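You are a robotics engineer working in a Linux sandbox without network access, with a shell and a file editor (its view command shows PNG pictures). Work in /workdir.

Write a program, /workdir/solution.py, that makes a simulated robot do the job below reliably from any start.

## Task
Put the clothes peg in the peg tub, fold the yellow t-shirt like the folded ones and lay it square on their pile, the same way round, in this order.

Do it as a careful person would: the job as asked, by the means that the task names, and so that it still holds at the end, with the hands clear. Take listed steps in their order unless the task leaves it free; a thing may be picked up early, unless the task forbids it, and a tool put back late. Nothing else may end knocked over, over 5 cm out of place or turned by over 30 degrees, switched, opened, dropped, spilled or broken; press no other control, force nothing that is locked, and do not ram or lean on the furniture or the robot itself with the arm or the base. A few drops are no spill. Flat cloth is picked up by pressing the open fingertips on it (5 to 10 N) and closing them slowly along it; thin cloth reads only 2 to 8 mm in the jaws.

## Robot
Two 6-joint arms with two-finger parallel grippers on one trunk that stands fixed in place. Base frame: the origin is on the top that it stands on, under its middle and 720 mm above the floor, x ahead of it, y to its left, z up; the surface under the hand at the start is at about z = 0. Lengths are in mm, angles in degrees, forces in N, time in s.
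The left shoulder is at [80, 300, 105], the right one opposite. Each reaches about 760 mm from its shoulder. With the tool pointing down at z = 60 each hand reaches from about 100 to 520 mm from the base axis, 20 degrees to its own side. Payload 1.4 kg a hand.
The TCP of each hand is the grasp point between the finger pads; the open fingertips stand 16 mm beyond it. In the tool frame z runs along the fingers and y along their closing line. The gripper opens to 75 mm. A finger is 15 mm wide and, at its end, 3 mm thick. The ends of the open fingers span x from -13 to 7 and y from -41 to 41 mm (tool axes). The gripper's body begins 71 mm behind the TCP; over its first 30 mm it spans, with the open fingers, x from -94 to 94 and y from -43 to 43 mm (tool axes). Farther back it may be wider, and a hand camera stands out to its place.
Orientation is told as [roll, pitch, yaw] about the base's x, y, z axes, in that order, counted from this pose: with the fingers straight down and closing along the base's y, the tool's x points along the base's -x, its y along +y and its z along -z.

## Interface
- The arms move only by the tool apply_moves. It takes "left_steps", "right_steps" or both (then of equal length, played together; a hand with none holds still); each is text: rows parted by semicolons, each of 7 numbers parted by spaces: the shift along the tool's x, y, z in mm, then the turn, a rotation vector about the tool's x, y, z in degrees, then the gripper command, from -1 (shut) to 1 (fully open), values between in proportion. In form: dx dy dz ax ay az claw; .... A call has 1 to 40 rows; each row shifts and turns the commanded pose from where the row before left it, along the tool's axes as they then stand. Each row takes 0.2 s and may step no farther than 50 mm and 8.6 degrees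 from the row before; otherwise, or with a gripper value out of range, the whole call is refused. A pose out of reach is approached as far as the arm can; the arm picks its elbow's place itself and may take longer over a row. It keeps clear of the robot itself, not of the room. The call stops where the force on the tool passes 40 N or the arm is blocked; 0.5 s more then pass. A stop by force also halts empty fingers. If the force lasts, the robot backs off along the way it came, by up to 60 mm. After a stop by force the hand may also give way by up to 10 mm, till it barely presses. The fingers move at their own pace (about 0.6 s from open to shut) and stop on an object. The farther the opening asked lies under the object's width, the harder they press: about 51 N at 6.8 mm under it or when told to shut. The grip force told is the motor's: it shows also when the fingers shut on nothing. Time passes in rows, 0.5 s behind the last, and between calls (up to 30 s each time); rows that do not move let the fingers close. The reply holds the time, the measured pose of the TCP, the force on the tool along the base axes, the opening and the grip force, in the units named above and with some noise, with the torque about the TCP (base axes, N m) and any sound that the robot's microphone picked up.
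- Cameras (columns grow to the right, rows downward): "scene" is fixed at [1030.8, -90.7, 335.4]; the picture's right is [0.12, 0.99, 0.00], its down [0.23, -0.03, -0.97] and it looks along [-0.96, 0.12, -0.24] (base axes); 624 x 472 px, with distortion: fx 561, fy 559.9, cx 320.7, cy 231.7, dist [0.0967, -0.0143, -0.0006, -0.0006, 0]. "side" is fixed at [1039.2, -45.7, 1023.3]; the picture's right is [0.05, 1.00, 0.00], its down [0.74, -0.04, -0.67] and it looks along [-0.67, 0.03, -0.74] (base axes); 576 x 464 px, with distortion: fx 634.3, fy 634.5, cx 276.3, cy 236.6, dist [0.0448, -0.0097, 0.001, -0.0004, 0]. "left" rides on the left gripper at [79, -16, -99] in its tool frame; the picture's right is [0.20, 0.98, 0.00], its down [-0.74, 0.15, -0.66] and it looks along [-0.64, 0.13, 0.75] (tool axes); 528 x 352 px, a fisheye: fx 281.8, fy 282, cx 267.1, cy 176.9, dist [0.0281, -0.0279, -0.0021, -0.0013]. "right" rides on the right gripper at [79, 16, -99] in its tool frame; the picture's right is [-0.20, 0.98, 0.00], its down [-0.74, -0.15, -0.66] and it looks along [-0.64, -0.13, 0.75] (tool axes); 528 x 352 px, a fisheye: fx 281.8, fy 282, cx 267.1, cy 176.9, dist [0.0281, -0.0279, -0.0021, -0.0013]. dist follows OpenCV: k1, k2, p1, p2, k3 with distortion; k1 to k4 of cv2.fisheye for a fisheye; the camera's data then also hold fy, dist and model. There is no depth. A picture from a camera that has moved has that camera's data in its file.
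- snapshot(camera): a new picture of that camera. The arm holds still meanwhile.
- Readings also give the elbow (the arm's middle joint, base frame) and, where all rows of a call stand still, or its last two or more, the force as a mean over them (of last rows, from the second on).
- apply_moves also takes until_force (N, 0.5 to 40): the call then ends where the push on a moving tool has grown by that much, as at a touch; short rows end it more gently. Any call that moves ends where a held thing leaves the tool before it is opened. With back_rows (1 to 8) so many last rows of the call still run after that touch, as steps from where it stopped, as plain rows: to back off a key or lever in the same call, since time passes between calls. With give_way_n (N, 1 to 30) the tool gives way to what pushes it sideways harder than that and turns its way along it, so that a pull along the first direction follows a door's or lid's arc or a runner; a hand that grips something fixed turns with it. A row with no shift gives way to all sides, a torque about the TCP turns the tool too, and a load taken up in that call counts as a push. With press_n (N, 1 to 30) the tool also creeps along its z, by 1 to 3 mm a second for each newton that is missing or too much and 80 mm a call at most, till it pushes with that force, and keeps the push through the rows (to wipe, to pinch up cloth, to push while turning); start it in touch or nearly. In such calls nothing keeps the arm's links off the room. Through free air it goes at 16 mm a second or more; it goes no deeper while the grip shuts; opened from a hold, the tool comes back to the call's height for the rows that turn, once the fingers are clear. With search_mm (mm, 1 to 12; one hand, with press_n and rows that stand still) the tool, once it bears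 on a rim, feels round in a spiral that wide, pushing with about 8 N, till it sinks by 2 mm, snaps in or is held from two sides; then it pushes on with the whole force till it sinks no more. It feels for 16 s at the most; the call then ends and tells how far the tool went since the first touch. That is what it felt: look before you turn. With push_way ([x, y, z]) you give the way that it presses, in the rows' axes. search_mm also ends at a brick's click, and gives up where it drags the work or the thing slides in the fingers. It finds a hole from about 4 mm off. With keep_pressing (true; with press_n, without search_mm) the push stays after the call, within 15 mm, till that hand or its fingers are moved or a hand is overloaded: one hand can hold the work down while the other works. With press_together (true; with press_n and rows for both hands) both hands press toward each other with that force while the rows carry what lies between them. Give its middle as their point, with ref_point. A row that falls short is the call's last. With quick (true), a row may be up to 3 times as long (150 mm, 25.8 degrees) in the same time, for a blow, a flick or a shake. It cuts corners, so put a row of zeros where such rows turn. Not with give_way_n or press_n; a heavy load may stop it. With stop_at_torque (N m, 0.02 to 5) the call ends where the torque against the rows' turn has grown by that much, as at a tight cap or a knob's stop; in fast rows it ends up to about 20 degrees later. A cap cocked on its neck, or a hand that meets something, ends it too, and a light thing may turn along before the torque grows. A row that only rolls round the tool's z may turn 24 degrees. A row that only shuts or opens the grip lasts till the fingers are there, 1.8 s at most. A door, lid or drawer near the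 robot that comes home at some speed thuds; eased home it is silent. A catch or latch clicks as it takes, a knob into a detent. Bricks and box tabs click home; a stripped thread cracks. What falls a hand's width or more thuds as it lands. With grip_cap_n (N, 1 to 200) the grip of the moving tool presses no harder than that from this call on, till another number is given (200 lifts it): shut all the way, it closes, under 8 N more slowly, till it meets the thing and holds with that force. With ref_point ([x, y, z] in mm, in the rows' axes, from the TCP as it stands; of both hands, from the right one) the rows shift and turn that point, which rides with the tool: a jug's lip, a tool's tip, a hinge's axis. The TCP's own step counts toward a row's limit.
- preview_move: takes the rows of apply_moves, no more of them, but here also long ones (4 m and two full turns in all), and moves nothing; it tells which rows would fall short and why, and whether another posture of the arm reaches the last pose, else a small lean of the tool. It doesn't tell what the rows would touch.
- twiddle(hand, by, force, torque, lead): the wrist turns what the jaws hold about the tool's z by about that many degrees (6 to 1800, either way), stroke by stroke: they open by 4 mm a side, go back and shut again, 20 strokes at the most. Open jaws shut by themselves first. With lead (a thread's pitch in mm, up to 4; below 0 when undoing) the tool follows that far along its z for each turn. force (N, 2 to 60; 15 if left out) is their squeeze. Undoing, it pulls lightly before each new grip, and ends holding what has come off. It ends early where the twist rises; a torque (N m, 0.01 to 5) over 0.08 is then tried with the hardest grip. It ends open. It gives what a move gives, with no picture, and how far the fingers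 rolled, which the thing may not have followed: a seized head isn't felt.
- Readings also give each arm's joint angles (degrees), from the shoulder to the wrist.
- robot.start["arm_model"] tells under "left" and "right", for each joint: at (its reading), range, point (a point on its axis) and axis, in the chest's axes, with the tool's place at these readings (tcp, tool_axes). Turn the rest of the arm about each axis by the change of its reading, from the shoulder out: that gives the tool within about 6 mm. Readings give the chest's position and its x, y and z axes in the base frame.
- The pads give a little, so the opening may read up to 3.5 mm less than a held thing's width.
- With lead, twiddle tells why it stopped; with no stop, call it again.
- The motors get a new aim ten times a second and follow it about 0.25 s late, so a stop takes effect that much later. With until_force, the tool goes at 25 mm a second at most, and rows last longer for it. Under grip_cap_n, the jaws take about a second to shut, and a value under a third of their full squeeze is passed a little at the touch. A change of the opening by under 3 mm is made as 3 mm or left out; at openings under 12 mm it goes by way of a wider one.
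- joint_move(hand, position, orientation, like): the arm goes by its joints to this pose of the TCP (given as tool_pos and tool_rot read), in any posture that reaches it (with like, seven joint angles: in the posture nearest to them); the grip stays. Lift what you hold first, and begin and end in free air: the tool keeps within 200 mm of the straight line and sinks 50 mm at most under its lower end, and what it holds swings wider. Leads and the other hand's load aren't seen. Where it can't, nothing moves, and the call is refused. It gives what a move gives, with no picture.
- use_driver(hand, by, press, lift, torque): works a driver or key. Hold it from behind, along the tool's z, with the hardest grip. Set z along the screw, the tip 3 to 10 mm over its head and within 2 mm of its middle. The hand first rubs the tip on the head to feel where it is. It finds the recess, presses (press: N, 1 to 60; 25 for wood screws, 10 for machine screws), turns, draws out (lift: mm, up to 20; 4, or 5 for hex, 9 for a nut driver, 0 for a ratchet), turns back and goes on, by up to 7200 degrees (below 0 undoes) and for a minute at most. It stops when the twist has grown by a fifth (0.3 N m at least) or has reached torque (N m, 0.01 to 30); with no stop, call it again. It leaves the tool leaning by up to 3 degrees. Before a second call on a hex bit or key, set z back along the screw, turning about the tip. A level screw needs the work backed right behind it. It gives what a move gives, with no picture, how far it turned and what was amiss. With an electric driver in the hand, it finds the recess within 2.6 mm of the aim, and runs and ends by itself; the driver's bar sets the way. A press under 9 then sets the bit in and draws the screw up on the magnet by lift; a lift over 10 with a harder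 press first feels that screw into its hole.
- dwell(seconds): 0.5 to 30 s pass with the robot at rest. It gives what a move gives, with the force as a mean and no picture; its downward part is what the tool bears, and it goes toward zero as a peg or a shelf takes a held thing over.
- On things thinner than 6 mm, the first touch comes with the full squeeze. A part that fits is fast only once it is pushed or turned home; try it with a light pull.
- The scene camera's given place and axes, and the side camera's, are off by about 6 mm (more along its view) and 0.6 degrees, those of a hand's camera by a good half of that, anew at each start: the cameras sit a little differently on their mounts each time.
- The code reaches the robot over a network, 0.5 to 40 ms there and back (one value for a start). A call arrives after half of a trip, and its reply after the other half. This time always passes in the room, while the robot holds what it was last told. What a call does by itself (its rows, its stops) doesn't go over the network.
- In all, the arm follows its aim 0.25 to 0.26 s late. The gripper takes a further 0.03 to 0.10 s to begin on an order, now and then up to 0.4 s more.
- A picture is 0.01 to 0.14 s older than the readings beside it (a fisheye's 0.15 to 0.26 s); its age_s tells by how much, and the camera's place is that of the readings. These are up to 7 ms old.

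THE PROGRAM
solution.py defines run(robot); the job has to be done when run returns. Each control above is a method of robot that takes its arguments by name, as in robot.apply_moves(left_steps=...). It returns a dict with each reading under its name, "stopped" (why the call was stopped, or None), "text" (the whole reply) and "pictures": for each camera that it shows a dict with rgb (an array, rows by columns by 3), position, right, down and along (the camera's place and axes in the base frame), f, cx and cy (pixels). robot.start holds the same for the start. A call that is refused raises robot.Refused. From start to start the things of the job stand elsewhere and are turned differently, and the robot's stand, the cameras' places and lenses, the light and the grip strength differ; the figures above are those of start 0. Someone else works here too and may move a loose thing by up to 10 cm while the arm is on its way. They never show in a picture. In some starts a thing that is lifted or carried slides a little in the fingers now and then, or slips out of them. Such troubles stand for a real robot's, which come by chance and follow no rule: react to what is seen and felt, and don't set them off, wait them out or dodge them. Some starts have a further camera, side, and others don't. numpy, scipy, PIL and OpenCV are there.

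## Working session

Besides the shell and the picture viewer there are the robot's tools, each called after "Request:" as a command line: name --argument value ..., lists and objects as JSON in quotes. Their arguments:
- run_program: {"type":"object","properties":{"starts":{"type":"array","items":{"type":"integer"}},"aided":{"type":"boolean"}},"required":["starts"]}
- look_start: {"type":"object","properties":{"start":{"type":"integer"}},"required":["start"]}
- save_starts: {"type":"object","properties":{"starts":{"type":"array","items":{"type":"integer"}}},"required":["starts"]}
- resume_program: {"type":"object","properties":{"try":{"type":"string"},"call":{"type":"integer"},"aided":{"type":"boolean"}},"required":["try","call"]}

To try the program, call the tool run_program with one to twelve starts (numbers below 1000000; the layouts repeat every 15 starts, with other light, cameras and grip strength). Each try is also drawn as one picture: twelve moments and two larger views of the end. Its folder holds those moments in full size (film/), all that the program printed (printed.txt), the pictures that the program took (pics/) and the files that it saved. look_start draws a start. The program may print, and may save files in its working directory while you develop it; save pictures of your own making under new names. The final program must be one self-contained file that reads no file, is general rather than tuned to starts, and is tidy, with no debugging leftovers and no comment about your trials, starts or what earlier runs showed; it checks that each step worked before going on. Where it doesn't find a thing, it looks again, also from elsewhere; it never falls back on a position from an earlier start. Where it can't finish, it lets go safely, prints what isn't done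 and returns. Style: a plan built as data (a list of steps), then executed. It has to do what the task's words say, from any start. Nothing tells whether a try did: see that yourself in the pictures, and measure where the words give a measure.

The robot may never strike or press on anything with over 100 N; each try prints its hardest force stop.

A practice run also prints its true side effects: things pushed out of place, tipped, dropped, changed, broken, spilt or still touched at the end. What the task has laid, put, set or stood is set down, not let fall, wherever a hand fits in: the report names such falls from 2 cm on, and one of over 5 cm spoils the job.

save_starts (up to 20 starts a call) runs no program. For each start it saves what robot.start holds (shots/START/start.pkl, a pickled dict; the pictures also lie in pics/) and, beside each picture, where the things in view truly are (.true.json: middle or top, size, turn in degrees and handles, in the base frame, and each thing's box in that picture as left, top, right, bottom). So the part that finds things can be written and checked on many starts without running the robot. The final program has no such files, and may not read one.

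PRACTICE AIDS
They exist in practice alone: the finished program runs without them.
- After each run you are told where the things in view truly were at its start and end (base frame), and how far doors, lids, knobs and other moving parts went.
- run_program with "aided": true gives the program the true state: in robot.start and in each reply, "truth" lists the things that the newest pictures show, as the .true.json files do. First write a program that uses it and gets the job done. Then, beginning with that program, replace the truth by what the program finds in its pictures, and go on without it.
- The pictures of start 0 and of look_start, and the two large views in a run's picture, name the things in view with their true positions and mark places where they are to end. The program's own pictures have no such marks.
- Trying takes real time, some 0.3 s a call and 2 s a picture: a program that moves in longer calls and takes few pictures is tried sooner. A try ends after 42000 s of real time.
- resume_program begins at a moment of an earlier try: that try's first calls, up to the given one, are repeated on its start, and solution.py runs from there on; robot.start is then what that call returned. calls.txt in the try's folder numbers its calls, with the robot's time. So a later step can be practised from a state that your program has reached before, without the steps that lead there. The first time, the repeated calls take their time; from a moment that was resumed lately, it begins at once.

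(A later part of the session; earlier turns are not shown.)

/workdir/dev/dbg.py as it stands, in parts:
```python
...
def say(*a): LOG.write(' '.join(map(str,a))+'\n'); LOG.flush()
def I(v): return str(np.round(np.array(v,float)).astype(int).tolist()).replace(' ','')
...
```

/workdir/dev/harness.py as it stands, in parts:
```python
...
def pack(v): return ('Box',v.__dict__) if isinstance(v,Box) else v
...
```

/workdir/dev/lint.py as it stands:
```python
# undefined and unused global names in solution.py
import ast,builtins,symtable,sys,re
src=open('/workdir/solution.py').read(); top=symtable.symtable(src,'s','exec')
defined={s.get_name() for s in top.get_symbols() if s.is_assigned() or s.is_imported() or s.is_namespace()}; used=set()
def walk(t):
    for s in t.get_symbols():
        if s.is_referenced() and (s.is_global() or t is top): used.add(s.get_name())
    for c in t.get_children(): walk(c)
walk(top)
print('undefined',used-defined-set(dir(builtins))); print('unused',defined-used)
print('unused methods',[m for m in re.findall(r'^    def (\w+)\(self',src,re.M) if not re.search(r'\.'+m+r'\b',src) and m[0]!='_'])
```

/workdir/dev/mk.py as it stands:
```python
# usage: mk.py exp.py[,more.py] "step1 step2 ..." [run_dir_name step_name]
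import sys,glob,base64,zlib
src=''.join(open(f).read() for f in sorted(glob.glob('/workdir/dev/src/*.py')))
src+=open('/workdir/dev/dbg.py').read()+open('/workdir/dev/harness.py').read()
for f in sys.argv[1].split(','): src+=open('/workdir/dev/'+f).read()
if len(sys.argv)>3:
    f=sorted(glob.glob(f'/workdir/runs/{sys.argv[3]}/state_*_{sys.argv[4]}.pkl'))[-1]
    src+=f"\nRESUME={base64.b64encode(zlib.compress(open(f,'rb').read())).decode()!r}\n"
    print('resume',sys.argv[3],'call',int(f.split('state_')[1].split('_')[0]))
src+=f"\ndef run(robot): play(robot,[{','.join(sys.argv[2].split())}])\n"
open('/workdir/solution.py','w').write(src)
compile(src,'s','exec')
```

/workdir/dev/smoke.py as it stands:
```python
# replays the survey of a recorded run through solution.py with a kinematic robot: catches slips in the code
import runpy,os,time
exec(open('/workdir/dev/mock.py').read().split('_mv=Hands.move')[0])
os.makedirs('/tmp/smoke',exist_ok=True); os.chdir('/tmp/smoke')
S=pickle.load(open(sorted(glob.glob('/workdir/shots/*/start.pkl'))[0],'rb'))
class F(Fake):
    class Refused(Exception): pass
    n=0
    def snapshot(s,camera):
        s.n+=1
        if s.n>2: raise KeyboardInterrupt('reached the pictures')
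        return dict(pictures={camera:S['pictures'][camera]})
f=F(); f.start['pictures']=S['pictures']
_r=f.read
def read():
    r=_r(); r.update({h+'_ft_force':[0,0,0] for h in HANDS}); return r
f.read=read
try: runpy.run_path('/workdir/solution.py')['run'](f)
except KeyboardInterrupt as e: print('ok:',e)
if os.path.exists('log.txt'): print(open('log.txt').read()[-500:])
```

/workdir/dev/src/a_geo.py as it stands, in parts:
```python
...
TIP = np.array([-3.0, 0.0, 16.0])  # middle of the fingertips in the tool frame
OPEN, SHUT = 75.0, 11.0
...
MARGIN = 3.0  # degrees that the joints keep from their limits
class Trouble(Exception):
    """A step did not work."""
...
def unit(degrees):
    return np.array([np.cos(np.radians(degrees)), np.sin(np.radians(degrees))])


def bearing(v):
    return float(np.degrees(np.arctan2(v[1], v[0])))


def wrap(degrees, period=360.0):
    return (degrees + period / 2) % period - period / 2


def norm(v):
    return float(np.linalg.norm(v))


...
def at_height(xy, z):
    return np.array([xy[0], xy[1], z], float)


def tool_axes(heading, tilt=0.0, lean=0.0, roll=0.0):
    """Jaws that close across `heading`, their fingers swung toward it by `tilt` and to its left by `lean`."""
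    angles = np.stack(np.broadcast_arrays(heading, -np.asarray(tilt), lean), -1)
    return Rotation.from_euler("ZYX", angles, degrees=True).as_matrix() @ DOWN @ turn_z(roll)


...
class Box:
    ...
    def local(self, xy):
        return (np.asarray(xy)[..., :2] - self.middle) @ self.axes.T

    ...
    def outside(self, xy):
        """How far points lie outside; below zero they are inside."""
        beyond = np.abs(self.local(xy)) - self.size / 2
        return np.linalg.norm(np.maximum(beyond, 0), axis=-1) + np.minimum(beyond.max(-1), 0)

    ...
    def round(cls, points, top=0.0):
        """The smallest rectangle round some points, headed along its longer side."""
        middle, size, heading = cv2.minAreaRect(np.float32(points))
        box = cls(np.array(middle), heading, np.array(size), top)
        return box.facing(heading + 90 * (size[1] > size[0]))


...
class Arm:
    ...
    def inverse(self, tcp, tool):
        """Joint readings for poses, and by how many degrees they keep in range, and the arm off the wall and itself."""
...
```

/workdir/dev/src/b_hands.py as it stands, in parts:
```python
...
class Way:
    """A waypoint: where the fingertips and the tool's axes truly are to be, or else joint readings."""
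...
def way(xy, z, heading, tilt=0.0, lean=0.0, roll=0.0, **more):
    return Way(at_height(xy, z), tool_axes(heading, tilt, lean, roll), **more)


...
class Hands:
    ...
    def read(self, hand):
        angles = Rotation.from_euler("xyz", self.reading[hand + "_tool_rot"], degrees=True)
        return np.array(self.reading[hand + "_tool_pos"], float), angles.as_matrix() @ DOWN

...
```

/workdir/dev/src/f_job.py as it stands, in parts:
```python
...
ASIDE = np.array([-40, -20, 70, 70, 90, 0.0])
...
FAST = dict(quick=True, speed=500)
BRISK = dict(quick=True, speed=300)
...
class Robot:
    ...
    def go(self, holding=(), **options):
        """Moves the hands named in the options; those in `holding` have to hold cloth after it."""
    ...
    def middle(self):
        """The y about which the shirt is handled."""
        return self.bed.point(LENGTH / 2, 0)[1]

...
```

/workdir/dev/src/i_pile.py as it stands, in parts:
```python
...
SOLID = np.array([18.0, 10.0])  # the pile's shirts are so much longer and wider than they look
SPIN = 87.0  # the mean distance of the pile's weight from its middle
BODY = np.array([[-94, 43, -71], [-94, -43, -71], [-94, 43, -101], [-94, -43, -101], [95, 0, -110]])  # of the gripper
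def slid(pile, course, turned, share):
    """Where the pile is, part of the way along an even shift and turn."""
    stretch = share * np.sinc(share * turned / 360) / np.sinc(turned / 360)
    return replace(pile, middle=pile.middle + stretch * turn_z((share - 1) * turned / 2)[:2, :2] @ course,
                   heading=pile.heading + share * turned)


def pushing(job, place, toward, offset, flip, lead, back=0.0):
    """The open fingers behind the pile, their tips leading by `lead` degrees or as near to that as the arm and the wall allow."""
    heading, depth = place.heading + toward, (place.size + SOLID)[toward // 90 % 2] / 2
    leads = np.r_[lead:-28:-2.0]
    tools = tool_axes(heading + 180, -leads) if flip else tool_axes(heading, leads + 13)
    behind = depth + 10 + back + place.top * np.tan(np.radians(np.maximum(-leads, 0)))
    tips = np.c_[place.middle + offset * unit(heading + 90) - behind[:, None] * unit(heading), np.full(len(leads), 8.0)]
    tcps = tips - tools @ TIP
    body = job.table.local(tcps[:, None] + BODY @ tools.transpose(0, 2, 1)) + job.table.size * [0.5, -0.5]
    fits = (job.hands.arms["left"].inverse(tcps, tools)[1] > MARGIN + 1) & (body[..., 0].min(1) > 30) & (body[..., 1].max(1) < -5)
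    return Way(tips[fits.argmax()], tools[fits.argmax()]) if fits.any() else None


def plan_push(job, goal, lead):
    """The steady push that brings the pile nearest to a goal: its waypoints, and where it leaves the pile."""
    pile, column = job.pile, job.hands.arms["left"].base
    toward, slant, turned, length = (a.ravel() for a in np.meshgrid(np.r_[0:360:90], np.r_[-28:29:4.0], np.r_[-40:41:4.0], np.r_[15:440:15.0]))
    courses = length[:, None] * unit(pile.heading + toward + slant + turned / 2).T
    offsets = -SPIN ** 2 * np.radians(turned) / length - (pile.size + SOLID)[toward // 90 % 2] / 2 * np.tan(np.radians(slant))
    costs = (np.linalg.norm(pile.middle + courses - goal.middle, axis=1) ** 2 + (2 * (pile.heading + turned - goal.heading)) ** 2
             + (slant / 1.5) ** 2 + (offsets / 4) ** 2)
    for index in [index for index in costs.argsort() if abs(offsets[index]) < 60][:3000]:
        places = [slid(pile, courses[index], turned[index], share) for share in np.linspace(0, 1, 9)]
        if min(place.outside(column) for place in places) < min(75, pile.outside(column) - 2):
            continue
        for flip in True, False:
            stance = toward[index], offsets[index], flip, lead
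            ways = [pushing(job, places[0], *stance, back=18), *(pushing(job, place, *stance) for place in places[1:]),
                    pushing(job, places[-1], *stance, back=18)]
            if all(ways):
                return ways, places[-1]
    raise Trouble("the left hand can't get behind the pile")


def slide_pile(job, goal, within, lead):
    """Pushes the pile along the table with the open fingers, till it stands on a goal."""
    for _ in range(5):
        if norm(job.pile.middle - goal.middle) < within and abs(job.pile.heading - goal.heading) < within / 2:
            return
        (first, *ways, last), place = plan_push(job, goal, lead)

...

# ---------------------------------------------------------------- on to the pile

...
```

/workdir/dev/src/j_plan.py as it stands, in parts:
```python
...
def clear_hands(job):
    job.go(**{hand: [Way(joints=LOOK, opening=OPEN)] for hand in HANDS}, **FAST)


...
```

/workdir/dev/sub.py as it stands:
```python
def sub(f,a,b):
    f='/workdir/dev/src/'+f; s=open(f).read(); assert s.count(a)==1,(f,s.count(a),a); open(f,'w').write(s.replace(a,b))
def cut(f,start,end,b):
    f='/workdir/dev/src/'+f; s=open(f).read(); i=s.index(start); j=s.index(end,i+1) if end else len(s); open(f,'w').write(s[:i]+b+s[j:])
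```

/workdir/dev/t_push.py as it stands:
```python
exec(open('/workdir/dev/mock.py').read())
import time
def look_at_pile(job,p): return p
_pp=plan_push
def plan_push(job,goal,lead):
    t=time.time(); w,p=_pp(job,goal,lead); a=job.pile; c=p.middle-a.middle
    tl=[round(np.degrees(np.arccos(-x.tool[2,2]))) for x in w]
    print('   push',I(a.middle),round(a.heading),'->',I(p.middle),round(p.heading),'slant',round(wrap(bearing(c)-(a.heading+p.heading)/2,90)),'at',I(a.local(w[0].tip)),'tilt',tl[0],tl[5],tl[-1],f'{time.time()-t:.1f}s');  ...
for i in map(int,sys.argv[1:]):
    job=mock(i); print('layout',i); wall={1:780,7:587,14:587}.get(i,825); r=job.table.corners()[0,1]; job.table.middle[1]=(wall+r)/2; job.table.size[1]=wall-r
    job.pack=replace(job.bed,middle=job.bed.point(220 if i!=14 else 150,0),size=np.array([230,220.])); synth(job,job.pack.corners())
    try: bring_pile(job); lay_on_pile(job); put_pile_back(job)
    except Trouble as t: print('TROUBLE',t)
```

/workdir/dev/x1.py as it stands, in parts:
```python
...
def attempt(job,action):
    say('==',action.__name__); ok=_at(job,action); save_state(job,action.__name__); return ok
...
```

```bash
cd /workdir; cat dev/mock.py dev/harness.py dev/dbg.py; sed -i 's/np.arccos(-x.tool\[2,2\])/np.arccos(np.clip(-x.tool[2,2],-1,1))/' dev/t_push.py
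```

```text
# kinematic mock: checks reach and code paths with synthetic silhouettes
exec(open('/workdir/dev/off.py').read())
LAY=[(222,584,101),(256,515,115),(237,533,70),(198,532,85),(244,624,60),(213,570,120),(315,529,81),(285,341,65),(264,559,65),(301,643,73),(177,630,87),(290,500,95),(208,552,111),(345,590,109),(323,239,94)]
ST=pickle.load(open(sorted(glob.glob('/workdir/runs/041_start81/state_*'))[3],'rb'))
class Fake:
    def __init__(s):
        s.A=arms_of('041_start81'); s.pose={h:s.A[h].forward(LOOK)[:2] for h in HANDS}; s.op={h:75. for h in HANDS}; s.t=0; s.worst=[]
        s.start={**ST['start'],**s.read(),'pictures':{h:dict(rgb=0,position=[0]*3,right=[0]*3,down=[0]*3,along=[0]*3,f=1,cx=1,cy=1) for h in HANDS}}
    def read(s):
        r=dict(text='',stopped=None,clock=s.t)
        for h in HANDS:
            p,R=s.pose[h]; j=np.zeros(7); j[s.A[h].used]=s.A[h].inverse(p,R)[0]
            r.update({h+'_tool_pos':p,h+'_tool_rot':Rotation.from_matrix(R@DOWN).as_euler('xyz',degrees=True),h+'_joint angles':j,h+'_opening':s.op[h]})
        return r
    def apply_moves(s,**k):
        for h in HANDS:
            for row in k.get(h+'_steps','').split(';'):
                if not row.strip(): continue
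                v=np.array(row.split(),float); p,R=s.pose[h]; j0=s.A[h].inverse(p,R)[0]
                s.pose[h]=p+R@v[:3],R@Rotation.from_rotvec(v[3:6],degrees=True).as_matrix(); s.op[h]=max((v[6]+1)*37.5,2.5)
                s.A[h].opening=s.op[h]; j,m=s.A[h].inverse(*s.pose[h]); s.worst.append((float(m),np.abs(j-j0).max()))
        s.t+=0.5+0.2*max(len(k.get(h+'_steps','').split(';')) for h in HANDS); return s.read()
_mv=Hands.move
def mv(self,ways,**k):
    f=sys._getframe(1)
    while f.f_code.co_name in('go','go_both'): f=f.f_back
    self.robot.worst=[]
    for h,L in ways.items():
        for i,w in enumerate(L):
            if w.tip is None: continue
            tcp=w.tip-w.tool@TIP; self.arms[h].opening=width(max(self.aperture[h],w.opening or 0)); p,R=self.arms[h].within_reach(tcp,w.tool); d=norm(p-tcp); a=np.degrees(norm(rotation_vector(R@w.tool.T)))
            if d>3 or a>ANG: print(f'   {f.f_code.co_name} {h} way{i} {I(w.tip)} shift {d:.0f} turn {a:.0f}')
    ok=_mv(self,ways,**k); W=np.array(self.robot.worst)
    if W[:,0].min()<0.5 or W[:,1].max()>30: print('  ',f.f_code.co_name,'margin',round(W[:,0].min()),'jump',round(W[:,1].max()))
    return ok
Hands.move=mv; ANG=float(os.environ.get('ANG',12))
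def synth(job,poly):
    global coloured
    m=filled(poly)&(GRID[...,0]<front(job)+10); coloured=lambda *a,**k:(m,~m); return Cloth([],job.table,job.pile)
def mock(i):
    x,y,yaw=LAY[i]; job=Robot(Fake()); job.hands.mounts=ST['mounts']
    for h in HANDS: job.hands.arms[h].errors=ST['errors'][h]
    job.hands.picture=lambda h:None
    f={1:490,7:490,14:490,10:440}.get(i,540); r={1:-415,7:-615,14:-615}.get(i,-365)
    job.pile=Box(np.array([x,y],float),yaw-90,np.array([228.,205]),55); job.table=Box(np.array([(f-100)/2,(800+r)/2]),0,np.array([f+100,800.-r]))
    job.tub=Box(job.table.corners(-62)[1],0,np.array([105.,105]),50)
    job.bed=find_bed(job.pile)
    return job
def rect(fr,a,b,w): return fr.point(np.array([a,a,b,b]),np.array([-w,w,w,-w]))

# ---- dev harness: steps with saved states
RESUME=None
def pack(v): return ('Box',v.__dict__) if isinstance(v,Box) else v
def unpack(v): return Box(**v[1]) if isinstance(v,tuple) and len(v)==2 and isinstance(v[0],str) and v[0]=='Box' else v
def save_state(job,name):
    h=job.hands
    st=dict(start={k:v for k,v in h.robot.start.items() if k in('arm_model','chest position')},errors={k:a.errors for k,a in h.arms.items()},
            command=h.command,settled=h.settled,lag=h.lag,aperture=h.aperture,mounts=h.mounts,ncall=NCALL[0],things=dict(THINGS),
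            attrs={k:pack(v) for k,v in job.__dict__.items() if k not in('hands','pics','pictures')})
    pickle.dump(st,open(f'state_{NCALL[0]:03d}_{name}.pkl','wb'))
def make_job(robot,cls):
    if RESUME is None: return cls(Spy(robot))
    import base64,zlib
    st=pickle.loads(zlib.decompress(base64.b64decode(RESUME))); THINGS.update(st['things']); NCALL[0]=st['ncall']
    spy=Spy(robot,{**st['start'],**robot.start,'pictures':{h:dict(rgb=0,position=[0]*3,right=[0]*3,down=[0]*3,along=[0]*3,f=1,cx=1,cy=1) for h in HANDS}})
    if 'left_tool_pos' not in spy.start: spy.start.update({k:v for k,v in robot.dwell(seconds=0.5).items() if k!='pictures'}); NCALL[0]+=1; note(spy.start)
    job=cls(spy); h=job.hands
    for k in HANDS: h.arms[k].errors=st['errors'][k]
    h.command,h.settled,h.lag,h.aperture,h.mounts=st['command'],st['settled'],st['lag'],st['aperture'],st['mounts']; job.__dict__.update({k:unpack(v) for k,v in st['attrs'].items()})
    return job
def play(robot,steps):
    job=make_job(robot,Robot)
    try:
        for f in steps:
            say('==',f.__name__); f(job); save_state(job,f.__name__)
    except Exception:
        import traceback; say('FAILED',traceback.format_exc()[-700:])
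    finally: dump(job)


import time, pickle, sys
LOG=open('log.txt','w'); T0=time.time(); THINGS={}; NCALL=[0]; REC=[]; CL=[]
def say(*a): LOG.write(' '.join(map(str,a))+'\n'); LOG.flush()
def I(v): return str(np.round(np.array(v,float)).astype(int).tolist()).replace(' ','')
def note(r):
    for t in r.get('truth') or []:
        n=t['name']
        if n.startswith('folded'): n+=str(int(t['centre'][2]//21))
        THINGS[n]=t
class Spy:
    def __init__(s,robot,start=None): s.r=robot; s.start=start or robot.start; s.Refused=robot.Refused; note(robot.start)
    def __getattr__(s,n):
        def f(**k):
            r=getattr(s.r,n)(**k); NCALL[0]+=1; note(r); return r
        return f
_move=Hands.move
def move(self,ways,*a,**k):
    t=self.reading['clock']; ok=_move(self,ways,*a,**k); L=self.reading; s=THINGS.get('yellow t-shirt'); f=sys._getframe(1)
    while f.f_code.co_name in('go','go_both'): f=f.f_back
    def one(h):
        p,R=self.pose(h); y=R[:,1]; w=[w for w in ways[h] if w.tip is not None]
        return f"|{h[0]} {I(self.tip(h))}"+(f"e{I(self.tip(h)-w[-1].tip)}" if w else '')+f" h{self.heading(h):.0f} t{np.degrees(np.arccos(-R[2,2])):.0f} lv{np.degrees(np.arcsin(y[2])):.0f} F{I(L[h+'_ft_force'])} op{L[h+'_opening']}"
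    say(f"[{NCALL[0]} {time.time()-T0:.0f}s {L['clock']:.0f}+{L['clock']-t:.1f}] {f.f_code.co_name}",*[x[:170] for x in L['text'].split('\n') if not x.startswith(('stops so far','left_','right_','left joints','right joints','chest','clock'))],*[one(h) for h in ways],*(['T',I(np.array(s['own_corners']+[s['neck']]))] if s and f.f_code.co_name in('overlook','view','stretch') else []))
    if f.f_code.co_name.startswith(SNAP) and ok: snap(self)
    return ok
SNAP=()
Hands.move=move
_pic=Hands.picture
def picture(self,hand):
    p=_pic(self,hand); p.call=NCALL[0]; p.truth=dict(THINGS); REC.append(p); return p
Hands.picture=picture
def dump(job):
    pickle.dump(dict(pics=[p.__dict__ for p in REC],errors={h:job.hands.arms[h].errors for h in HANDS},boxes={k:v.__dict__ for k,v in job.__dict__.items() if isinstance(v,Box)}),open('rec.pkl','wb'))
def snap(hands):
    try: hands.robot.snapshot(camera='side')
    except Exception as e: hands.robot.snapshot(camera='scene')
```

```bash
cd /workdir; time ANG=14 timeout 550 python3 dev/t_push.py 4 5 6 7 8 9 2>&1 | cut -c1-170 | tail -70
```

```text
layout 4
   push [244, 624] -30 -> [373, 304] -66 slant -20 at [-151, 59] tilt 13 13 13 0.4s
   slide_pile left way0 [143, 750, 190] shift 0 turn 20
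   slide_pile margin 3 jump 35
   push [373, 304] -66 -> [305, 274] -26 slant -20 at [-31, 136] tilt 0 0 0 0.0s
   slide_pile left way0 [484, 388, 190] shift 0 turn 22
   push [305, 274] -26 -> [294, 284] -14 slant -24 at [151, 51] tilt 0 0 0 0.0s
   slide_pile left way0 [463, 253, 190] shift 0 turn 18
   lay_on_pile right way0 [378, 175, 273] shift 0 turn 42
   lay_on_pile right way0 [378, 175, 243] shift 0 turn 38
   lay_on_pile right way1 [317, 190, 237] shift 0 turn 28
   lay_on_pile right way2 [264, 203, 208] shift 0 turn 18
   lay_on_pile left way2 [255, 424, 162] shift 0 turn 20
   push [294, 284] -14 -> [246, 626] -26 slant 28 at [53, -136] tilt 19 27 27 0.0s
   slide_pile left way0 [312, 140, 190] shift 0 turn 18
layout 5
   push [213, 570] 30 -> [306, 285] -10 slant 8 at [3, 135] tilt 0 0 0 0.0s
   slide_pile left way0 [147, 689, 190] shift 0 turn 16
   lay_on_pile right way0 [397, 182, 273] shift 0 turn 44
   lay_on_pile right way0 [397, 182, 243] shift 0 turn 38
   lay_on_pile right way1 [335, 193, 237] shift 0 turn 28
   lay_on_pile right way2 [282, 202, 208] shift 0 turn 18
   lay_on_pile left way2 [257, 422, 162] shift 0 turn 20
   push [306, 285] -10 -> [213, 570] 30 slant 8 at [33, -136] tilt 14 14 14 0.0s
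   slide_pile left way0 [314, 146, 190] shift 0 turn 16
layout 6
   push [315, 529] -9 -> [302, 274] -5 slant 4 at [-10, 136] tilt 0 0 0 0.0s
   slide_pile left way0 [327, 664, 190] shift 0 turn 22
   lay_on_pile right way0 [402, 180, 273] shift 0 turn 42
   lay_on_pile right way0 [402, 180, 243] shift 0 turn 38
   lay_on_pile right way1 [339, 185, 237] shift 0 turn 26
   lay_on_pile right way2 [285, 190, 208] shift 0 turn 16
   lay_on_pile left way2 [241, 407, 162] shift 0 turn 18
   push [302, 274] -5 -> [315, 529] -9 slant 4 at [5, -135] tilt 14 14 14 0.0s
   slide_pile left way0 [295, 139, 190] shift 0 turn 18
layout 7
   push [285, 341] -25 -> [290, 236] -9 slant 20 at [-59, 147] tilt 12 0 0 0.0s
   lay_on_pile right way0 [385, 135, 273] shift 0 turn 36
   lay_on_pile right way0 [385, 135, 243] shift 0 turn 30
   lay_on_pile right way1 [323, 145, 237] shift 0 turn 20
   lay_on_pile left way2 [238, 372, 162] shift 0 turn 18
   push [290, 236] -9 -> [292, 341] -25 slant 16 at [11, -136] tilt 14 14 14 0.0s
   slide_pile left way0 [280, 101, 190] shift 0 turn 20
layout 8
   push [264, 559] -25 -> [299, 276] -9 slant 24 at [-55, 135] tilt 0 0 0 0.0s
   slide_pile left way0 [271, 705, 190] shift 0 turn 24
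   slide_pile margin 5 jump 31
   lay_on_pile right way0 [392, 175, 273] shift 0 turn 42
   lay_on_pile right way0 [392, 175, 243] shift 0 turn 38
   lay_on_pile right way1 [330, 185, 237] shift 0 turn 26
   lay_on_pile right way2 [276, 193, 208] shift 0 turn 16
   lay_on_pile left way2 [247, 412, 162] shift 0 turn 20
   push [299, 276] -9 -> [264, 559] -25 slant 24 at [40, -137] tilt 11 27 27 0.0s
   slide_pile left way0 [317, 134, 190] shift 0 turn 14
layout 9
TROUBLE the left hand can't get behind the pile
real	0m12.811s
user	0m12.261s
sys	0m0.305s
```

```bash
cd /workdir; cat dev/src/d_vision.py; sed -n 1,95p dev/src/a_geo.py
```

```text
# ---------------------------------------------------------------- seeing the table

CELL = 2.0
CORNER = np.array([-80.0, -760.0])
GRID = np.stack(np.meshgrid(np.arange(370), np.arange(830), indexing="ij"), -1) * CELL + CORNER
PEG_HEIGHT, TUB_HEIGHT = 17.0, 50.0


def to_cells(xy):
    return (np.asarray(xy) - CORNER) / CELL


def sample(grid_values, xy):
    cells = np.moveaxis(to_cells(xy), -1, 0)
    return ndimage.map_coordinates(np.float32(grid_values), cells.reshape(2, -1), order=1, mode="nearest").reshape(cells.shape[1:])


def channels(rgb):
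    return np.moveaxis(cv2.GaussianBlur(np.float32(rgb), (0, 0), 0.7), -1, 0)


def yellowness(rgb):
    red, green, blue = channels(rgb)
    return (np.minimum(red, green) - blue) / (np.maximum(red, green) + blue + 20)


def redness(rgb):
    red, green, blue = channels(rgb)
    return (red - green - np.maximum(green - blue, 0)) / (red + green + 20)


def greenness(rgb):
    red, green, blue = channels(rgb)
    return (green - np.maximum(red, blue)) / (green + np.maximum(red, blue) + 20)


def blueness(rgb):
    red, _, blue = channels(rgb)
    return (blue - red) / (blue + red + 20)


def table_coloured(rgb):
    return (blueness(rgb) > 0.14) & (greenness(rgb) < 0.02)


YELLOW, RED, GREEN = (yellowness, 0.13), (redness, 0.04), (greenness, 0.07)


def from_above(picture, values, z=0.0, steepest=0.5, grid=GRID):
    """A picture's values laid on a level, and where that level is in view."""
    points = np.dstack([grid, np.broadcast_to(z, grid.shape[:2])])
    pixels = np.float32(picture.project(points))
    seen = cv2.remap(np.float32(picture.free), pixels, None, cv2.INTER_LINEAR) > 0.99
    seen &= picture.position[2] - z > steepest * np.linalg.norm(points - picture.position, axis=-1)
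    return cv2.remap(np.float32(values), pixels, None, cv2.INTER_LINEAR), seen


def filled(corners):
    cells = np.int32(np.round(8 * to_cells(corners)[:, ::-1]))
    return cv2.fillPoly(np.zeros(GRID.shape[:2], np.uint8), [cells], 1, shift=3) > 0


def hidden_by(box, eye):
    """The part of the table that a box covers, as seen from a place."""
    foot = box.corners(8)
    corners = np.r_[foot, eye[:2] + (foot - eye[:2]) * eye[2] / max(eye[2] - box.top, 20)]
    return filled(cv2.convexHull(np.float32(corners))[:, 0])


def coloured(pictures, colour, z, beside=None):
    """Where a colour lies on a level: some picture shows it and none the bare table. Also where the table is bare."""
    measure, limit = colour
    shown, bare = np.zeros((2, *GRID.shape[:2]), bool)
    for picture in pictures:
        values, seen = from_above(picture, np.dstack([measure(picture.rgb), table_coloured(picture.rgb)]), z)
        if beside:
            seen &= ~hidden_by(beside, picture.position)
        shown |= seen & (values[..., 0] > limit)
        bare |= seen & (values[..., 0] <= limit) & (ndimage.maximum_filter(values[..., 1], 7) > 0.5)
    return shown & ~bare, bare


def disc(radius):
    width = 2 * int(radius / CELL) + 1
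    return cv2.getStructuringElement(cv2.MORPH_ELLIPSE, (width, width))


def patches(mask, least):
    """The mask's connected parts of at least this area, holes filled, largest first."""
    labels, count = ndimage.label(ndimage.binary_fill_holes(mask))
    areas = np.bincount(labels.ravel(), minlength=count + 1)[1:] * CELL ** 2
    return [labels == index + 1 for index in np.argsort(-areas) if areas[index] >= least]


def find_table(pictures):
    """The rectangle that holds the most blue and the least of anything else."""
    votes = np.zeros(GRID.shape[:2])
    for picture in pictures:
        values, seen = from_above(picture, np.dstack([blueness(picture.rgb), yellowness(picture.rgb)]))
        seen &= values[..., 1] < YELLOW[1]
        near = seen & (np.abs(GRID - [260, 0]) < [140, 330]).all(-1) & (values[..., 0] > 0.1)
        if near.sum() > 1000:
            votes += seen * np.clip((values[..., 0] - np.median(values[near, 0])) / 0.03 + 2.1, -1, 1)
    points, votes = GRID[GRID[..., 0] > 150], np.clip(votes, -1, 1)[GRID[..., 0] > 150]

    def reach(values, weights):
        order = np.argsort(values)
        order = order[values[order] > 0]
        total = np.cumsum(weights[order])
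        return values[order][total.argmax()]

    def fit(heading):
        x, y = (points @ unit(heading), points @ unit(heading + 90))
        front = reach(x, votes * (np.abs(y) < 350))
        left, right = (reach(sign * y, votes * (x < front)) for sign in (1, -1))
        box = Box(np.zeros(2), heading, np.array([front + 100, left + right]))
        box.middle = box.point((front - 100) / 2, (left - right) / 2)
        return votes[box.outside(points) < 0].sum(), box

    return max((fit(heading) for heading in np.r_[-6:6.1:0.5]), key=lambda found: found[0])[1]


def find_peg(pictures, table):
    mask = cv2.morphologyEx(np.uint8(coloured(pictures, RED, PEG_HEIGHT / 2)[0]), cv2.MORPH_OPEN, disc(2))
    for patch in patches(cv2.dilate(mask, disc(12)), 2000):
        points = GRID[patch & (mask > 0)]
        along = np.linalg.eigh(np.cov(points.T))[1][:, 1]
        peg = Box(np.zeros(2), bearing(along), np.zeros(2), PEG_HEIGHT)
        local = peg.local(points)
        peg.middle, peg.size = peg.point((local[:, 0].min() + local[:, 0].max()) / 2, local[:, 1].mean()), np.ptp(local, axis=0)
        if len(points) * CELL ** 2 > 350 and 50 < peg.size[0] < 120 and peg.size[1] < 50 and table.outside(peg.middle) < -10:
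            return peg
    return None


def find_tub(pictures, table):
    mask = coloured(pictures, GREEN, TUB_HEIGHT)[0] & (table.outside(GRID) < 20)
    for patch in patches(cv2.morphologyEx(np.uint8(mask), cv2.MORPH_OPEN, disc(3)), 2500):
        tub = Box.round(GRID[patch], TUB_HEIGHT)
        if tub.size.min() > 80 and np.ptp(tub.size) < 20:
            return tub
    return None


def find_piles(pictures, table, top):
    """Rectangles round the large yellow patches, headed away from the robot, with how well they are filled."""
    mask = ndimage.binary_fill_holes(coloured(pictures, YELLOW, top)[0] & (table.outside(GRID) < 10))
    found = []
    for patch in patches(cv2.morphologyEx(np.uint8(mask), cv2.MORPH_OPEN, disc(32)), 10000):
        near = mask & (Box.round(GRID[patch]).outside(GRID) < 15)
        points = GRID[cv2.morphologyEx(np.uint8(near), cv2.MORPH_OPEN, disc(10)) > 0]
        box = Box.round(points, top).facing(0)
        hull = cv2.contourArea(cv2.convexHull(np.float32(points)))
        found.append((hull / box.size.prod(), box, len(points) * CELL ** 2 / box.size.prod()))
    return [item[1:] for item in sorted(found, key=lambda item: -item[0])]


def lies_in(picture, table, box, colour, z):
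    """Whether a picture shows a colour in a box, and next to none of it round about."""
    off = box.outside(GRID[coloured([picture], colour, z)[0] & (table.outside(GRID) < -25)])
    return (off < 10).sum() * CELL ** 2 > 300 and (off < 10).sum() > 0.93 * (off < 60).sum()


def level_of(pictures, box):
    """The height at which two pictures agree best about the print in the middle of a box."""
    grid = box.point(*np.meshgrid(np.r_[-60:100:2.0], np.r_[-70:70:2.0]))
    tints = [blueness(picture.rgb) for picture in pictures]

    def likeness(z):
        (a, seen_a), (b, seen_b) = (from_above(picture, tint, z, grid=grid) for picture, tint in zip(pictures, tints))
        both = seen_a & seen_b
        return np.corrcoef(a[both], b[both])[0, 1] if both.mean() > 0.3 else -1

    return max(np.r_[10:150:1.0], key=likeness)
"""Put the clothes peg in its tub, then fold the yellow t-shirt and lay it on the pile."""
import re
from dataclasses import dataclass, replace
from itertools import permutations, product

import cv2
import numpy as np
from scipy import ndimage, optimize
from scipy.spatial import cKDTree
from scipy.spatial.transform import Rotation

HANDS = ("left", "right")
DOWN = np.diag([-1.0, 1.0, -1.0])  # tool axes with the fingers down, closing along y
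TIP = np.array([-3.0, 0.0, 16.0])  # middle of the fingertips in the tool frame
OPEN, SHUT = 75.0, 11.0
BEHIND = -70.0  # the elbows stay ahead of this
MARGIN = 3.0  # degrees that the joints keep from their limits


class Trouble(Exception):
    """A step did not work."""


# ---------------------------------------------------------------- geometry

def unit(degrees):
    return np.array([np.cos(np.radians(degrees)), np.sin(np.radians(degrees))])


def bearing(v):
    return float(np.degrees(np.arctan2(v[1], v[0])))


def wrap(degrees, period=360.0):
    return (degrees + period / 2) % period - period / 2


def norm(v):
    return float(np.linalg.norm(v))


def turn(axis, degrees):
    return Rotation.from_rotvec(np.radians(degrees) * np.asarray(axis, float)).as_matrix()


def turn_z(degrees):
    return turn([0, 0, 1], degrees)


def rotation_vector(matrix):
    return Rotation.from_matrix(matrix).as_rotvec()


def cross_matrix(v):
    return np.cross(np.eye(3), np.asarray(v)[..., None, :])


def at_height(xy, z):
    return np.array([xy[0], xy[1], z], float)


def tool_axes(heading, tilt=0.0, lean=0.0, roll=0.0):
    """Jaws that close across `heading`, their fingers swung toward it by `tilt` and to its left by `lean`."""
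    angles = np.stack(np.broadcast_arrays(heading, -np.asarray(tilt), lean), -1)
    return Rotation.from_euler("ZYX", angles, degrees=True).as_matrix() @ DOWN @ turn_z(roll)


def dip(tool, opening):
    """How far the lowest corner of the fingertips lies under their middle."""
    return 7 * abs(tool[2, 0]) + (opening / 2 + 2) * abs(tool[2, 1])


def swung(tool, toward, degrees):
    """The tool with its fingers swung toward a bearing."""
    return turn(at_height(unit(toward - 90), 0), degrees) @ tool


@dataclass
class Box:
    """A rectangle on a level; its first size runs along its heading."""
    middle: np.ndarray
    heading: float
    size: np.ndarray
    top: float = 0.0

    @property
    def axes(self):
        return np.array([unit(self.heading), unit(self.heading + 90)])

    def point(self, along, across):
        return self.middle + np.stack(np.broadcast_arrays(along, across), -1) @ self.axes

    def local(self, xy):
        return (np.asarray(xy)[..., :2] - self.middle) @ self.axes.T
```

```bash
cd /workdir; cat dev/sub.py; python3 - <<'E'
import re
p='dev/src/i_pile.py'; s=open(p).read()
a=s.index('def pushing('); b=s.index('# ---------------------------------------------------------------- on to the pile')
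s=s[:a]+'''def pushing(job, place, toward, offset, flip, lead, back=0.0):
    """The open fingers behind the pile, their tips leading by `lead` degrees or as near to that as the arm and the wall allow."""
    heading, depth = place.heading + toward, (place.size + SOLID)[toward // 90 % 2] / 2
    leads = np.r_[lead:-22:-2.0]
    tools = tool_axes(heading + 180, -leads) if flip else tool_axes(heading, leads + 13)
    behind = depth + 10 + back + place.top * np.tan(np.radians(np.maximum(-leads, 0)))
    tips = np.c_[place.middle + offset * unit(heading + 90) - behind[:, None] * unit(heading), np.full(len(leads), 8.0)]
    tcps = tips - tools @ TIP
    body = job.table.local(tcps[:, None] + BODY @ tools.transpose(0, 2, 1)) + job.table.size * [0.5, -0.5]
    fits = (job.hands.arms["left"].inverse(tcps, tools)[1] > MARGIN + 1) & (body[..., 0].min(1) > 30) & (body[..., 1].max(1) < -5)
    return Way(tips[fits.argmax()], tools[fits.argmax()]) if fits.any() else None


def plan_push(job, goal, lead):
    """The steady push that brings the pile nearest to a goal: its waypoints, and where it leaves the pile."""
    pile, column = job.pile, job.hands.arms["left"].base
    faces = [toward for toward in (0, 90, 180, 270) if any(pushing(job, pile, toward, 0, flip, lead, 18) for flip in (True, False))]
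    toward, slant, turned, length = (a.ravel() for a in np.meshgrid(faces, np.r_[-24:25:4.0], np.r_[-40:41:4.0], np.r_[15:440:15.0]))
    courses = length[:, None] * unit(pile.heading + toward + slant + turned / 2).T
    offsets = -SPIN ** 2 * np.radians(turned) / length - (pile.size + SOLID)[toward // 90 % 2] / 2 * np.tan(np.radians(slant))
    costs = (np.linalg.norm(pile.middle + courses - goal.middle, axis=1) ** 2 + (2.5 * (pile.heading + turned - goal.heading)) ** 2
             + (slant / 1.5) ** 2 + (offsets / 4) ** 2)
    allowed = (np.abs(offsets) < 60) & (job.table.outside(pile.middle + courses) < -110)
    for index in costs.argsort()[allowed[costs.argsort()]][:3000]:
        places = [slid(pile, courses[index], turned[index], share) for share in np.linspace(0, 1, 9)]
        if min(place.outside(column) for place in places) < min(75, pile.outside(column) - 2):
            continue
        for flip in True, False:
            stance = toward[index], offsets[index], flip, lead
            ways = [pushing(job, places[0], *stance, back=18), *(pushing(job, place, *stance) for place in places[1:]),
                    pushing(job, places[-1], *stance, back=18)]
            if all(ways):
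                return ways, places[-1]
    raise Trouble("the left hand can't get behind the pile")


def slide_pile(job, goal, within, lead):
    """Pushes the pile along the table with the open fingers, till it stands on a goal, `within` so many mm and degrees."""
    for _ in range(5):
        if norm(job.pile.middle - goal.middle) < within[0] and abs(job.pile.heading - goal.heading) < within[1]:
            return
        (first, *ways, last), place = plan_push(job, goal, lead)

        def above(way, z):
            return Way(at_height(way.tip, z), way.tool, OPEN)

        job.go(left=[above(first, 150), above(first, 110)], right=[Way(joints=ASIDE), Way()], **FAST)
        job.go(left=[above(first, 60)])
        job.go(left=[first], fine=True, speed=120)
        job.go(left=[*ways, last], fine=True, touching=True, speed=110)
        job.go(left=[above(last, 140)], **BRISK)
        job.pile = place
        job.pile = look_at_pile(job, place) or place
    raise Trouble("the pile doesn't stand where it should")


def bring_pile(job):
    """Slides the pile up beside the folded shirt, where both hands reach it."""
    job.pile = look_at_pile(job, job.pile) or job.pile
    job.pile_home = job.pile_home or job.pile
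    goal = replace(job.pile, middle=np.array([310, max(job.pack.middle[1] + 280, 240)]), heading=-15.0)
    slide_pile(job, goal, (35, 22), 0)


def put_pile_back(job):
    if job.pile_home:
        slide_pile(job, job.pile_home, (20, 10), 10)


'''+s[b:]
open(p,'w').write(s)
E
sed -i 's/try: bring_pile(job); lay_on_pile(job); put_pile_back(job)/try: bring_pile(job); os.environ.get("LAY") and lay_on_pile(job); print("   back"); put_pile_back(job)/' dev/t_push.py
time ANG=25 timeout 550 python3 dev/t_push.py 0 1 2 3 4 5 6 7 8 9 10 11 12 13 14 2>&1 | cut -c1-170 | tail -90
```

```text
def sub(f,a,b):
    f='/workdir/dev/src/'+f; s=open(f).read(); assert s.count(a)==1,(f,s.count(a),a); open(f,'w').write(s.replace(a,b))
def cut(f,start,end,b):
    f='/workdir/dev/src/'+f; s=open(f).read(); i=s.index(start); j=s.index(end,i+1) if end else len(s); open(f,'w').write(s[:i]+b+s[j:])
layout 0
   push [222, 584] 11 -> [304, 280] -13 slant 16 at [-21, 136] tilt 0 0 0 0.0s
   back
   push [304, 280] -13 -> [222, 584] 11 slant 16 at [41, -135] tilt 10 10 10 0.0s
layout 1
   push [256, 515] 25 -> [310, 281] -15 slant 8 at [7, 136] tilt 0 0 0 0.0s
   back
   push [310, 281] -15 -> [256, 515] 25 slant 8 at [37, -135] tilt 10 10 10 0.0s
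layout 2
   push [237, 533] -20 -> [291, 315] 0 slant 24 at [-60, 136] tilt 0 0 0 0.0s
   push [291, 315] 0 -> [301, 271] -16 slant 20 at [8, 136] tilt 0 0 0 0.0s
   back
   push [301, 271] -16 -> [254, 537] -12 slant 24 at [50, -136] tilt 10 10 10 0.0s
layout 3
   push [198, 532] -5 -> [343, 270] 15 slant 24 at [-57, 136] tilt 0 0 0 0.1s
   push [343, 270] 15 -> [300, 259] -13 slant 12 at [151, -56] tilt 0 0 0 0.0s
   back
   push [300, 259] -13 -> [216, 532] -1 slant 24 at [53, -136] tilt 10 10 10 0.0s
layout 4
   push [244, 624] -30 -> [409, 338] -42 slant -24 at [-151, 60] tilt 13 13 13 0.0s
   slide_pile margin 3 jump 32
   push [409, 338] -42 -> [312, 268] -18 slant -24 at [21, 137] tilt 2 0 0 0.0s
   back
   push [312, 268] -18 -> [274, 626] -18 slant 24 at [48, -136] tilt 21 23 23 0.0s
   push [274, 626] -18 -> [245, 630] -30 slant 16 at [151, -18] tilt 8 10 10 0.0s
layout 5
   push [213, 570] 30 -> [306, 285] -10 slant 8 at [3, 135] tilt 0 0 0 0.0s
   back
   push [306, 285] -10 -> [213, 570] 30 slant 8 at [33, -136] tilt 10 10 10 0.0s
layout 6
   push [315, 529] -9 -> [311, 274] -17 slant 12 at [-19, 135] tilt 0 0 0 0.0s
   slide_pile margin 4 jump 32
   back
   push [311, 274] -17 -> [315, 529] -9 slant 12 at [27, -136] tilt 10 10 10 0.0s
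layout 7
   push [285, 341] -25 -> [290, 236] -17 slant 24 at [-58, 147] tilt 12 0 0 0.0s
   back
   push [290, 236] -17 -> [292, 341] -25 slant 20 at [29, -136] tilt 10 10 10 0.0s
layout 8
   push [264, 559] -25 -> [299, 276] -9 slant 24 at [-55, 135] tilt 0 0 0 0.0s
   slide_pile margin 5 jump 31
   back
   push [299, 276] -9 -> [264, 559] -25 slant 24 at [40, -137] tilt 11 23 23 0.0s
layout 9
   push [301, 643] -17 -> [424, 491] -53 slant -16 at [-151, 60] tilt 0 0 0 0.0s
   push [424, 491] -53 -> [429, 206] -85 slant -20 at [-151, 60] tilt 0 0 0 0.0s
   push [429, 206] -85 -> [355, 320] -45 slant 8 at [159, 56] tilt 8 0 0 0.0s
   push [355, 320] -45 -> [311, 279] -17 slant -16 at [-31, 136] tilt 0 0 0 0.0s
   back
   push [311, 279] -17 -> [305, 639] -13 slant 16 at [32, -136] tilt 21 23 23 0.0s
layout 10
   push [177, 630] -3 -> [324, 527] -35 slant -16 at [-151, 59] tilt 0 0 0 0.0s
   push [324, 527] -35 -> [304, 288] -15 slant 20 at [-50, 139] tilt 4 0 0 0.0s
   back
   push [304, 288] -15 -> [186, 628] 5 slant 24 at [55, -136] tilt 23 23 23 0.0s
layout 11
   push [290, 500] 5 -> [302, 275] -15 slant 8 at [-3, 136] tilt 0 0 0 0.0s
   back
   push [302, 275] -15 -> [290, 500] 5 slant 8 at [27, -136] tilt 10 10 10 0.0s
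layout 12
   push [208, 552] 21 -> [301, 283] -15 slant 16 at [-14, 136] tilt 0 0 0 0.0s
   back
   push [301, 283] -15 -> [208, 552] 21 slant 16 at [48, -136] tilt 10 10 10 0.0s
layout 13
   push [345, 590] 19 -> [307, 277] -17 slant -8 at [30, 149] tilt 14 0 0 0.0s
   slide_pile margin 8 jump 36
   back
   push [307, 277] -17 -> [345, 590] 19 slant -8 at [0, -135] tilt 10 10 10 0.0s
layout 14
   back
real	0m5.351s
user	0m4.215s
sys	0m0.325s
```

```bash
cd /workdir; python3 - <<'E'
import sys; sys.path.insert(0,'dev')
from sub import *
sub('i_pile.py','''    faces = [toward for toward in (0, 90, 180, 270) if any(pushing(job, pile, toward, 0, flip, lead, 18) for flip in (True, False))]
''','''    faces = [toward for toward in (0, 90, 180, 270) if gets_behind(job, toward)]
''')
sub('i_pile.py','''def plan_push(''','''def gets_behind(job, toward):
    return any(pushing(job, job.pile, toward, 0, flip, 0, 18) for flip in (True, False))


def plan_push(''')
sub('i_pile.py','''    goal = replace(job.pile, middle=np.array([310''','''    if job.pile.middle[1] > 350 and not gets_behind(job, 270):
        ahead = min(job.pile.heading - 32, -25)
        slide_pile(job, replace(job.pile, middle=job.pile.middle + 115 * unit(ahead), heading=job.pile.heading - 12), (45, 20), 0)
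    goal = replace(job.pile, middle=np.array([310''')
E
ANG=25 timeout 550 python3 dev/t_push.py 4 9 10 2>&1 | cut -c1-170 | tail -90
cat > dev/x3.py <<'E'
def print(*a): say('P:',*[str(x)[:130] for x in a])
def slabs(): return ' '.join(f"{I(THINGS[k]['centre'][:2])}{THINGS[k]['yaw']-90:.0f}" for k in sorted(THINGS) if k.startswith('folded'))
_pp=plan_push
def plan_push(job,goal,lead):
    w,p=_pp(job,goal,lead); a=job.pile; c=p.middle-a.middle
    tl=[round(np.degrees(np.arccos(np.clip(-x.tool[2,2],-1,1)))) for x in w]
    say('PUSH',I(a.middle),round(a.heading),'->',I(p.middle),round(p.heading),'slant',round(wrap(bearing(c)-(a.heading+p.heading)/2,90)),'at',I(a.local(w[0].tip)),'tilt',tl[0],tl[5],tl[-1]); return w,p
_lp=look_at_pile
def look_at_pile(job,rough):
    p=_lp(job,rough); say('SEEN',p and (I(p.middle),round(p.heading),I(p.size),round(p.top)),'true',slabs()); return p
def pushes(job):
    job.pack=replace(job.bed,middle=np.array([275,10.]),size=np.array([230,220.]))
    for a in bring_pile,put_pile_back: say('==',a.__name__); attempt(job,a)
    clear_hands(job)
E
python3 dev/mk.py x3.py "look_round find_the_pile pushes"; python3 dev/smoke.py 2>&1 | tail -3; python3 dev/lint.py | tail
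```

```text
layout 4
   push [244, 624] -30 -> [311, 525] -42 slant -20 at [-151, 58] tilt 13 13 13 0.0s
   slide_pile margin 3 jump 32
   push [311, 525] -42 -> [286, 286] -10 slant 20 at [-57, 137] tilt 2 0 0 0.0s
   back
   push [286, 286] -10 -> [262, 630] -22 slant 20 at [35, -135] tilt 13 23 23 0.0s
layout 9
   push [301, 643] -17 -> [389, 561] -29 slant -20 at [-151, 58] tilt 0 0 0 0.0s
   slide_pile margin 3 jump 32
   push [389, 561] -29 -> [425, 513] -29 slant -24 at [-151, 55] tilt 0 0 0 0.0s
   push [425, 513] -29 -> [410, 516] -33 slant 20 at [169, 10] tilt 18 8 10 1.5s
   push [410, 516] -33 -> [428, 492] -25 slant -24 at [-151, 20] tilt 0 0 0 0.0s
   push [428, 492] -25 -> [319, 278] -13 slant -8 at [9, 156] tilt 20 0 0 0.0s
   back
   push [319, 278] -13 -> [300, 638] -13 slant 16 at [31, -136] tilt 19 23 23 0.0s
layout 10
   push [177, 630] -3 -> [282, 572] -15 slant -20 at [-151, 58] tilt 0 0 0 0.0s
   push [282, 572] -15 -> [308, 273] -15 slant 20 at [-39, 137] tilt 2 0 0 0.0s
   back
   push [308, 273] -15 -> [186, 628] 5 slant 24 at [55, -136] tilt 21 23 23 0.0s



undefined set()
unused {'run', 'CL', 'product', 'cKDTree'}
unused methods ['on_level']
```

```bash
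cd /workdir; python3 - <<'E'
import sys; sys.path.insert(0,'dev')
from sub import *
cut('i_pile.py','def slide_pile(','def put_pile_back','''def push_pile(job, goal, lead):
    """One push with the open fingers, and a look at where it has left the pile."""
    (first, *ways, last), place = plan_push(job, goal, lead)

    def above(way, z):
        return Way(at_height(way.tip, z), way.tool, OPEN)

    job.go(left=[above(first, 150), above(first, 110)], right=[Way(joints=ASIDE), Way()], **FAST)
    job.go(left=[above(first, 60)])
    job.go(left=[first], fine=True, speed=120)
    job.pile = place
    job.go(left=[*ways, last], fine=True, touching=True, speed=110)
    job.go(left=[above(last, 140)], **BRISK)
    job.pile = look_at_pile(job, place) or place


def slide_pile(job, goal, within, lead):
    """Pushes the pile along the table till it stands on a goal, `within` so many mm and degrees."""
    for _ in range(5):
        if norm(job.pile.middle - goal.middle) < within[0] and abs(job.pile.heading - goal.heading) < within[1]:
            return
        push_pile(job, goal, lead)
    raise Trouble("the pile doesn't stand where it should")


def bring_pile(job):
    """Slides the pile off the wall and up beside the folded shirt, where both hands reach it."""
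    job.pile = pile = look_at_pile(job, job.pile) or job.pile
    job.pile_home = job.pile_home or pile
    if pile.middle[1] > 350 and not gets_behind(job, 270):
        push_pile(job, replace(pile, middle=pile.middle + 115 * unit(pile.heading - 32), heading=pile.heading - 12), 0)
    slide_pile(job, replace(pile, middle=np.array([310, max(job.pack.middle[1] + 280, 240)]), heading=-15.0), (35, 22), 0)


''')
E
ANG=25 timeout 550 python3 dev/t_push.py 4 9 10 2>&1 | cut -c1-170 | tail -90
python3 dev/mk.py x3.py "look_round find_the_pile pushes"; python3 dev/smoke.py 2>&1 | tail -3; python3 dev/lint.py | tail; cat dev/smoke.py
```

```text
layout 4
   push [244, 624] -30 -> [311, 525] -42 slant -20 at [-151, 58] tilt 13 13 13 0.0s
   push_pile margin 3 jump 32
   push [311, 525] -42 -> [286, 286] -10 slant 20 at [-57, 137] tilt 2 0 0 0.0s
   back
   push [286, 286] -10 -> [262, 630] -22 slant 20 at [35, -135] tilt 13 23 23 0.0s
layout 9
   push [301, 643] -17 -> [389, 561] -29 slant -20 at [-151, 58] tilt 0 0 0 0.0s
   push_pile margin 3 jump 32
   push [389, 561] -29 -> [425, 513] -29 slant -24 at [-151, 55] tilt 0 0 0 0.0s
   push [425, 513] -29 -> [410, 516] -33 slant 20 at [169, 10] tilt 18 8 10 1.5s
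   push [410, 516] -33 -> [428, 492] -25 slant -24 at [-151, 20] tilt 0 0 0 0.0s
   push [428, 492] -25 -> [319, 278] -13 slant -8 at [9, 156] tilt 20 0 0 0.0s
   back
   push [319, 278] -13 -> [300, 638] -13 slant 16 at [31, -136] tilt 19 23 23 0.0s
layout 10
   push [177, 630] -3 -> [282, 572] -15 slant -20 at [-151, 58] tilt 0 0 0 0.0s
   push [282, 572] -15 -> [308, 273] -15 slant 20 at [-39, 137] tilt 2 0 0 0.0s
   back
   push [308, 273] -15 -> [186, 628] 5 slant 24 at [55, -136] tilt 21 23 23 0.0s



undefined set()
unused {'run', 'CL', 'product', 'cKDTree'}
unused methods ['on_level']
# replays the survey of a recorded run through solution.py with a kinematic robot: catches slips in the code
import runpy,os,time
exec(open('/workdir/dev/mock.py').read().split('_mv=Hands.move')[0])
os.makedirs('/tmp/smoke',exist_ok=True); os.chdir('/tmp/smoke')
S=pickle.load(open(sorted(glob.glob('/workdir/shots/*/start.pkl'))[0],'rb'))
class F(Fake):
    class Refused(Exception): pass
    n=0
    def snapshot(s,camera):
        s.n+=1
        if s.n>2: raise KeyboardInterrupt('reached the pictures')
        return dict(pictures={camera:S['pictures'][camera]})
f=F(); f.start['pictures']=S['pictures']
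_r=f.read
def read():
    r=_r(); r.update({h+'_ft_force':[0,0,0] for h in HANDS}); return r
f.read=read
try: runpy.run_path('/workdir/solution.py')['run'](f)
except KeyboardInterrupt as e: print('ok:',e)
if os.path.exists('log.txt'): print(open('log.txt').read()[-500:])
```

```bash
cd /workdir; python3 - <<'E'
import sys; sys.path.insert(0,'dev')
from sub import *
sub('i_pile.py','''toward, 0, flip, 0, 18) for flip in (True, False))''','''toward, offset, flip, 0, 18) for offset, flip in product((0, -45), (True, False)))''')
sub('i_pile.py','''pile.middle + 115 * unit(pile.heading - 32), heading=pile.heading - 12)''','''pile.middle + 100 * unit(pile.heading - 28))''')
E
ANG=25 timeout 550 python3 dev/t_push.py 4 9 10 2>&1 | cut -c1-170 | tail -90
```

```text
layout 4
   push [244, 624] -30 -> [306, 539] -30 slant -24 at [-151, 55] tilt 13 13 13 0.0s
   push_pile margin 3 jump 32
   push [306, 539] -30 -> [315, 284] -14 slant 24 at [-56, 137] tilt 2 0 0 0.0s
   back
   push [315, 284] -14 -> [267, 626] -18 slant 24 at [46, -136] tilt 21 23 23 0.0s
   push [267, 626] -18 -> [237, 632] -30 slant 12 at [151, -27] tilt 10 10 10 0.0s
layout 9
   push [301, 643] -17 -> [380, 574] -17 slant -24 at [-151, 55] tilt 0 0 0 0.0s
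   push_pile margin 3 jump 31
   push [380, 574] -17 -> [333, 278] -17 slant 8 at [-15, 156] tilt 20 0 0 0.1s
   back
   push [333, 278] -17 -> [302, 636] -13 slant 20 at [41, -136] tilt 23 23 23 0.0s
layout 10
   push [177, 630] -3 -> [271, 582] -3 slant -24 at [-151, 55] tilt 0 0 0 0.0s
   push [271, 582] -3 -> [307, 285] -15 slant 16 at [-26, 135] tilt 0 0 0 0.0s
   back
   push [307, 285] -15 -> [185, 639] 5 slant 24 at [55, -136] tilt 23 23 23 0.0s
```

```bash
cd /workdir; python3 dev/mk.py x3.py "look_round find_the_pile pushes"; python3 dev/smoke.py 2>&1 | tail -5; python3 dev/lint.py | tail -3
```

```text
    ~~~~~~~~~~~~~~~~~~^^^^^^^^^^^^^^^^^^^^^^^^^^^^^^^^^^^^^^^^^^^^^^^^^^^^^^^^^^^^^^^^^
cv2.error: OpenCV(4.12.0) /io/opencv/modules/imgproc/src/drawing.cpp:2404: error: (-215:Assertion failed) points.checkVector(2, CV_32S) >= 0 in function 'fillConvexPoly'



undefined set()
unused {'cKDTree', 'run', 'CL'}
unused methods ['on_level']
```

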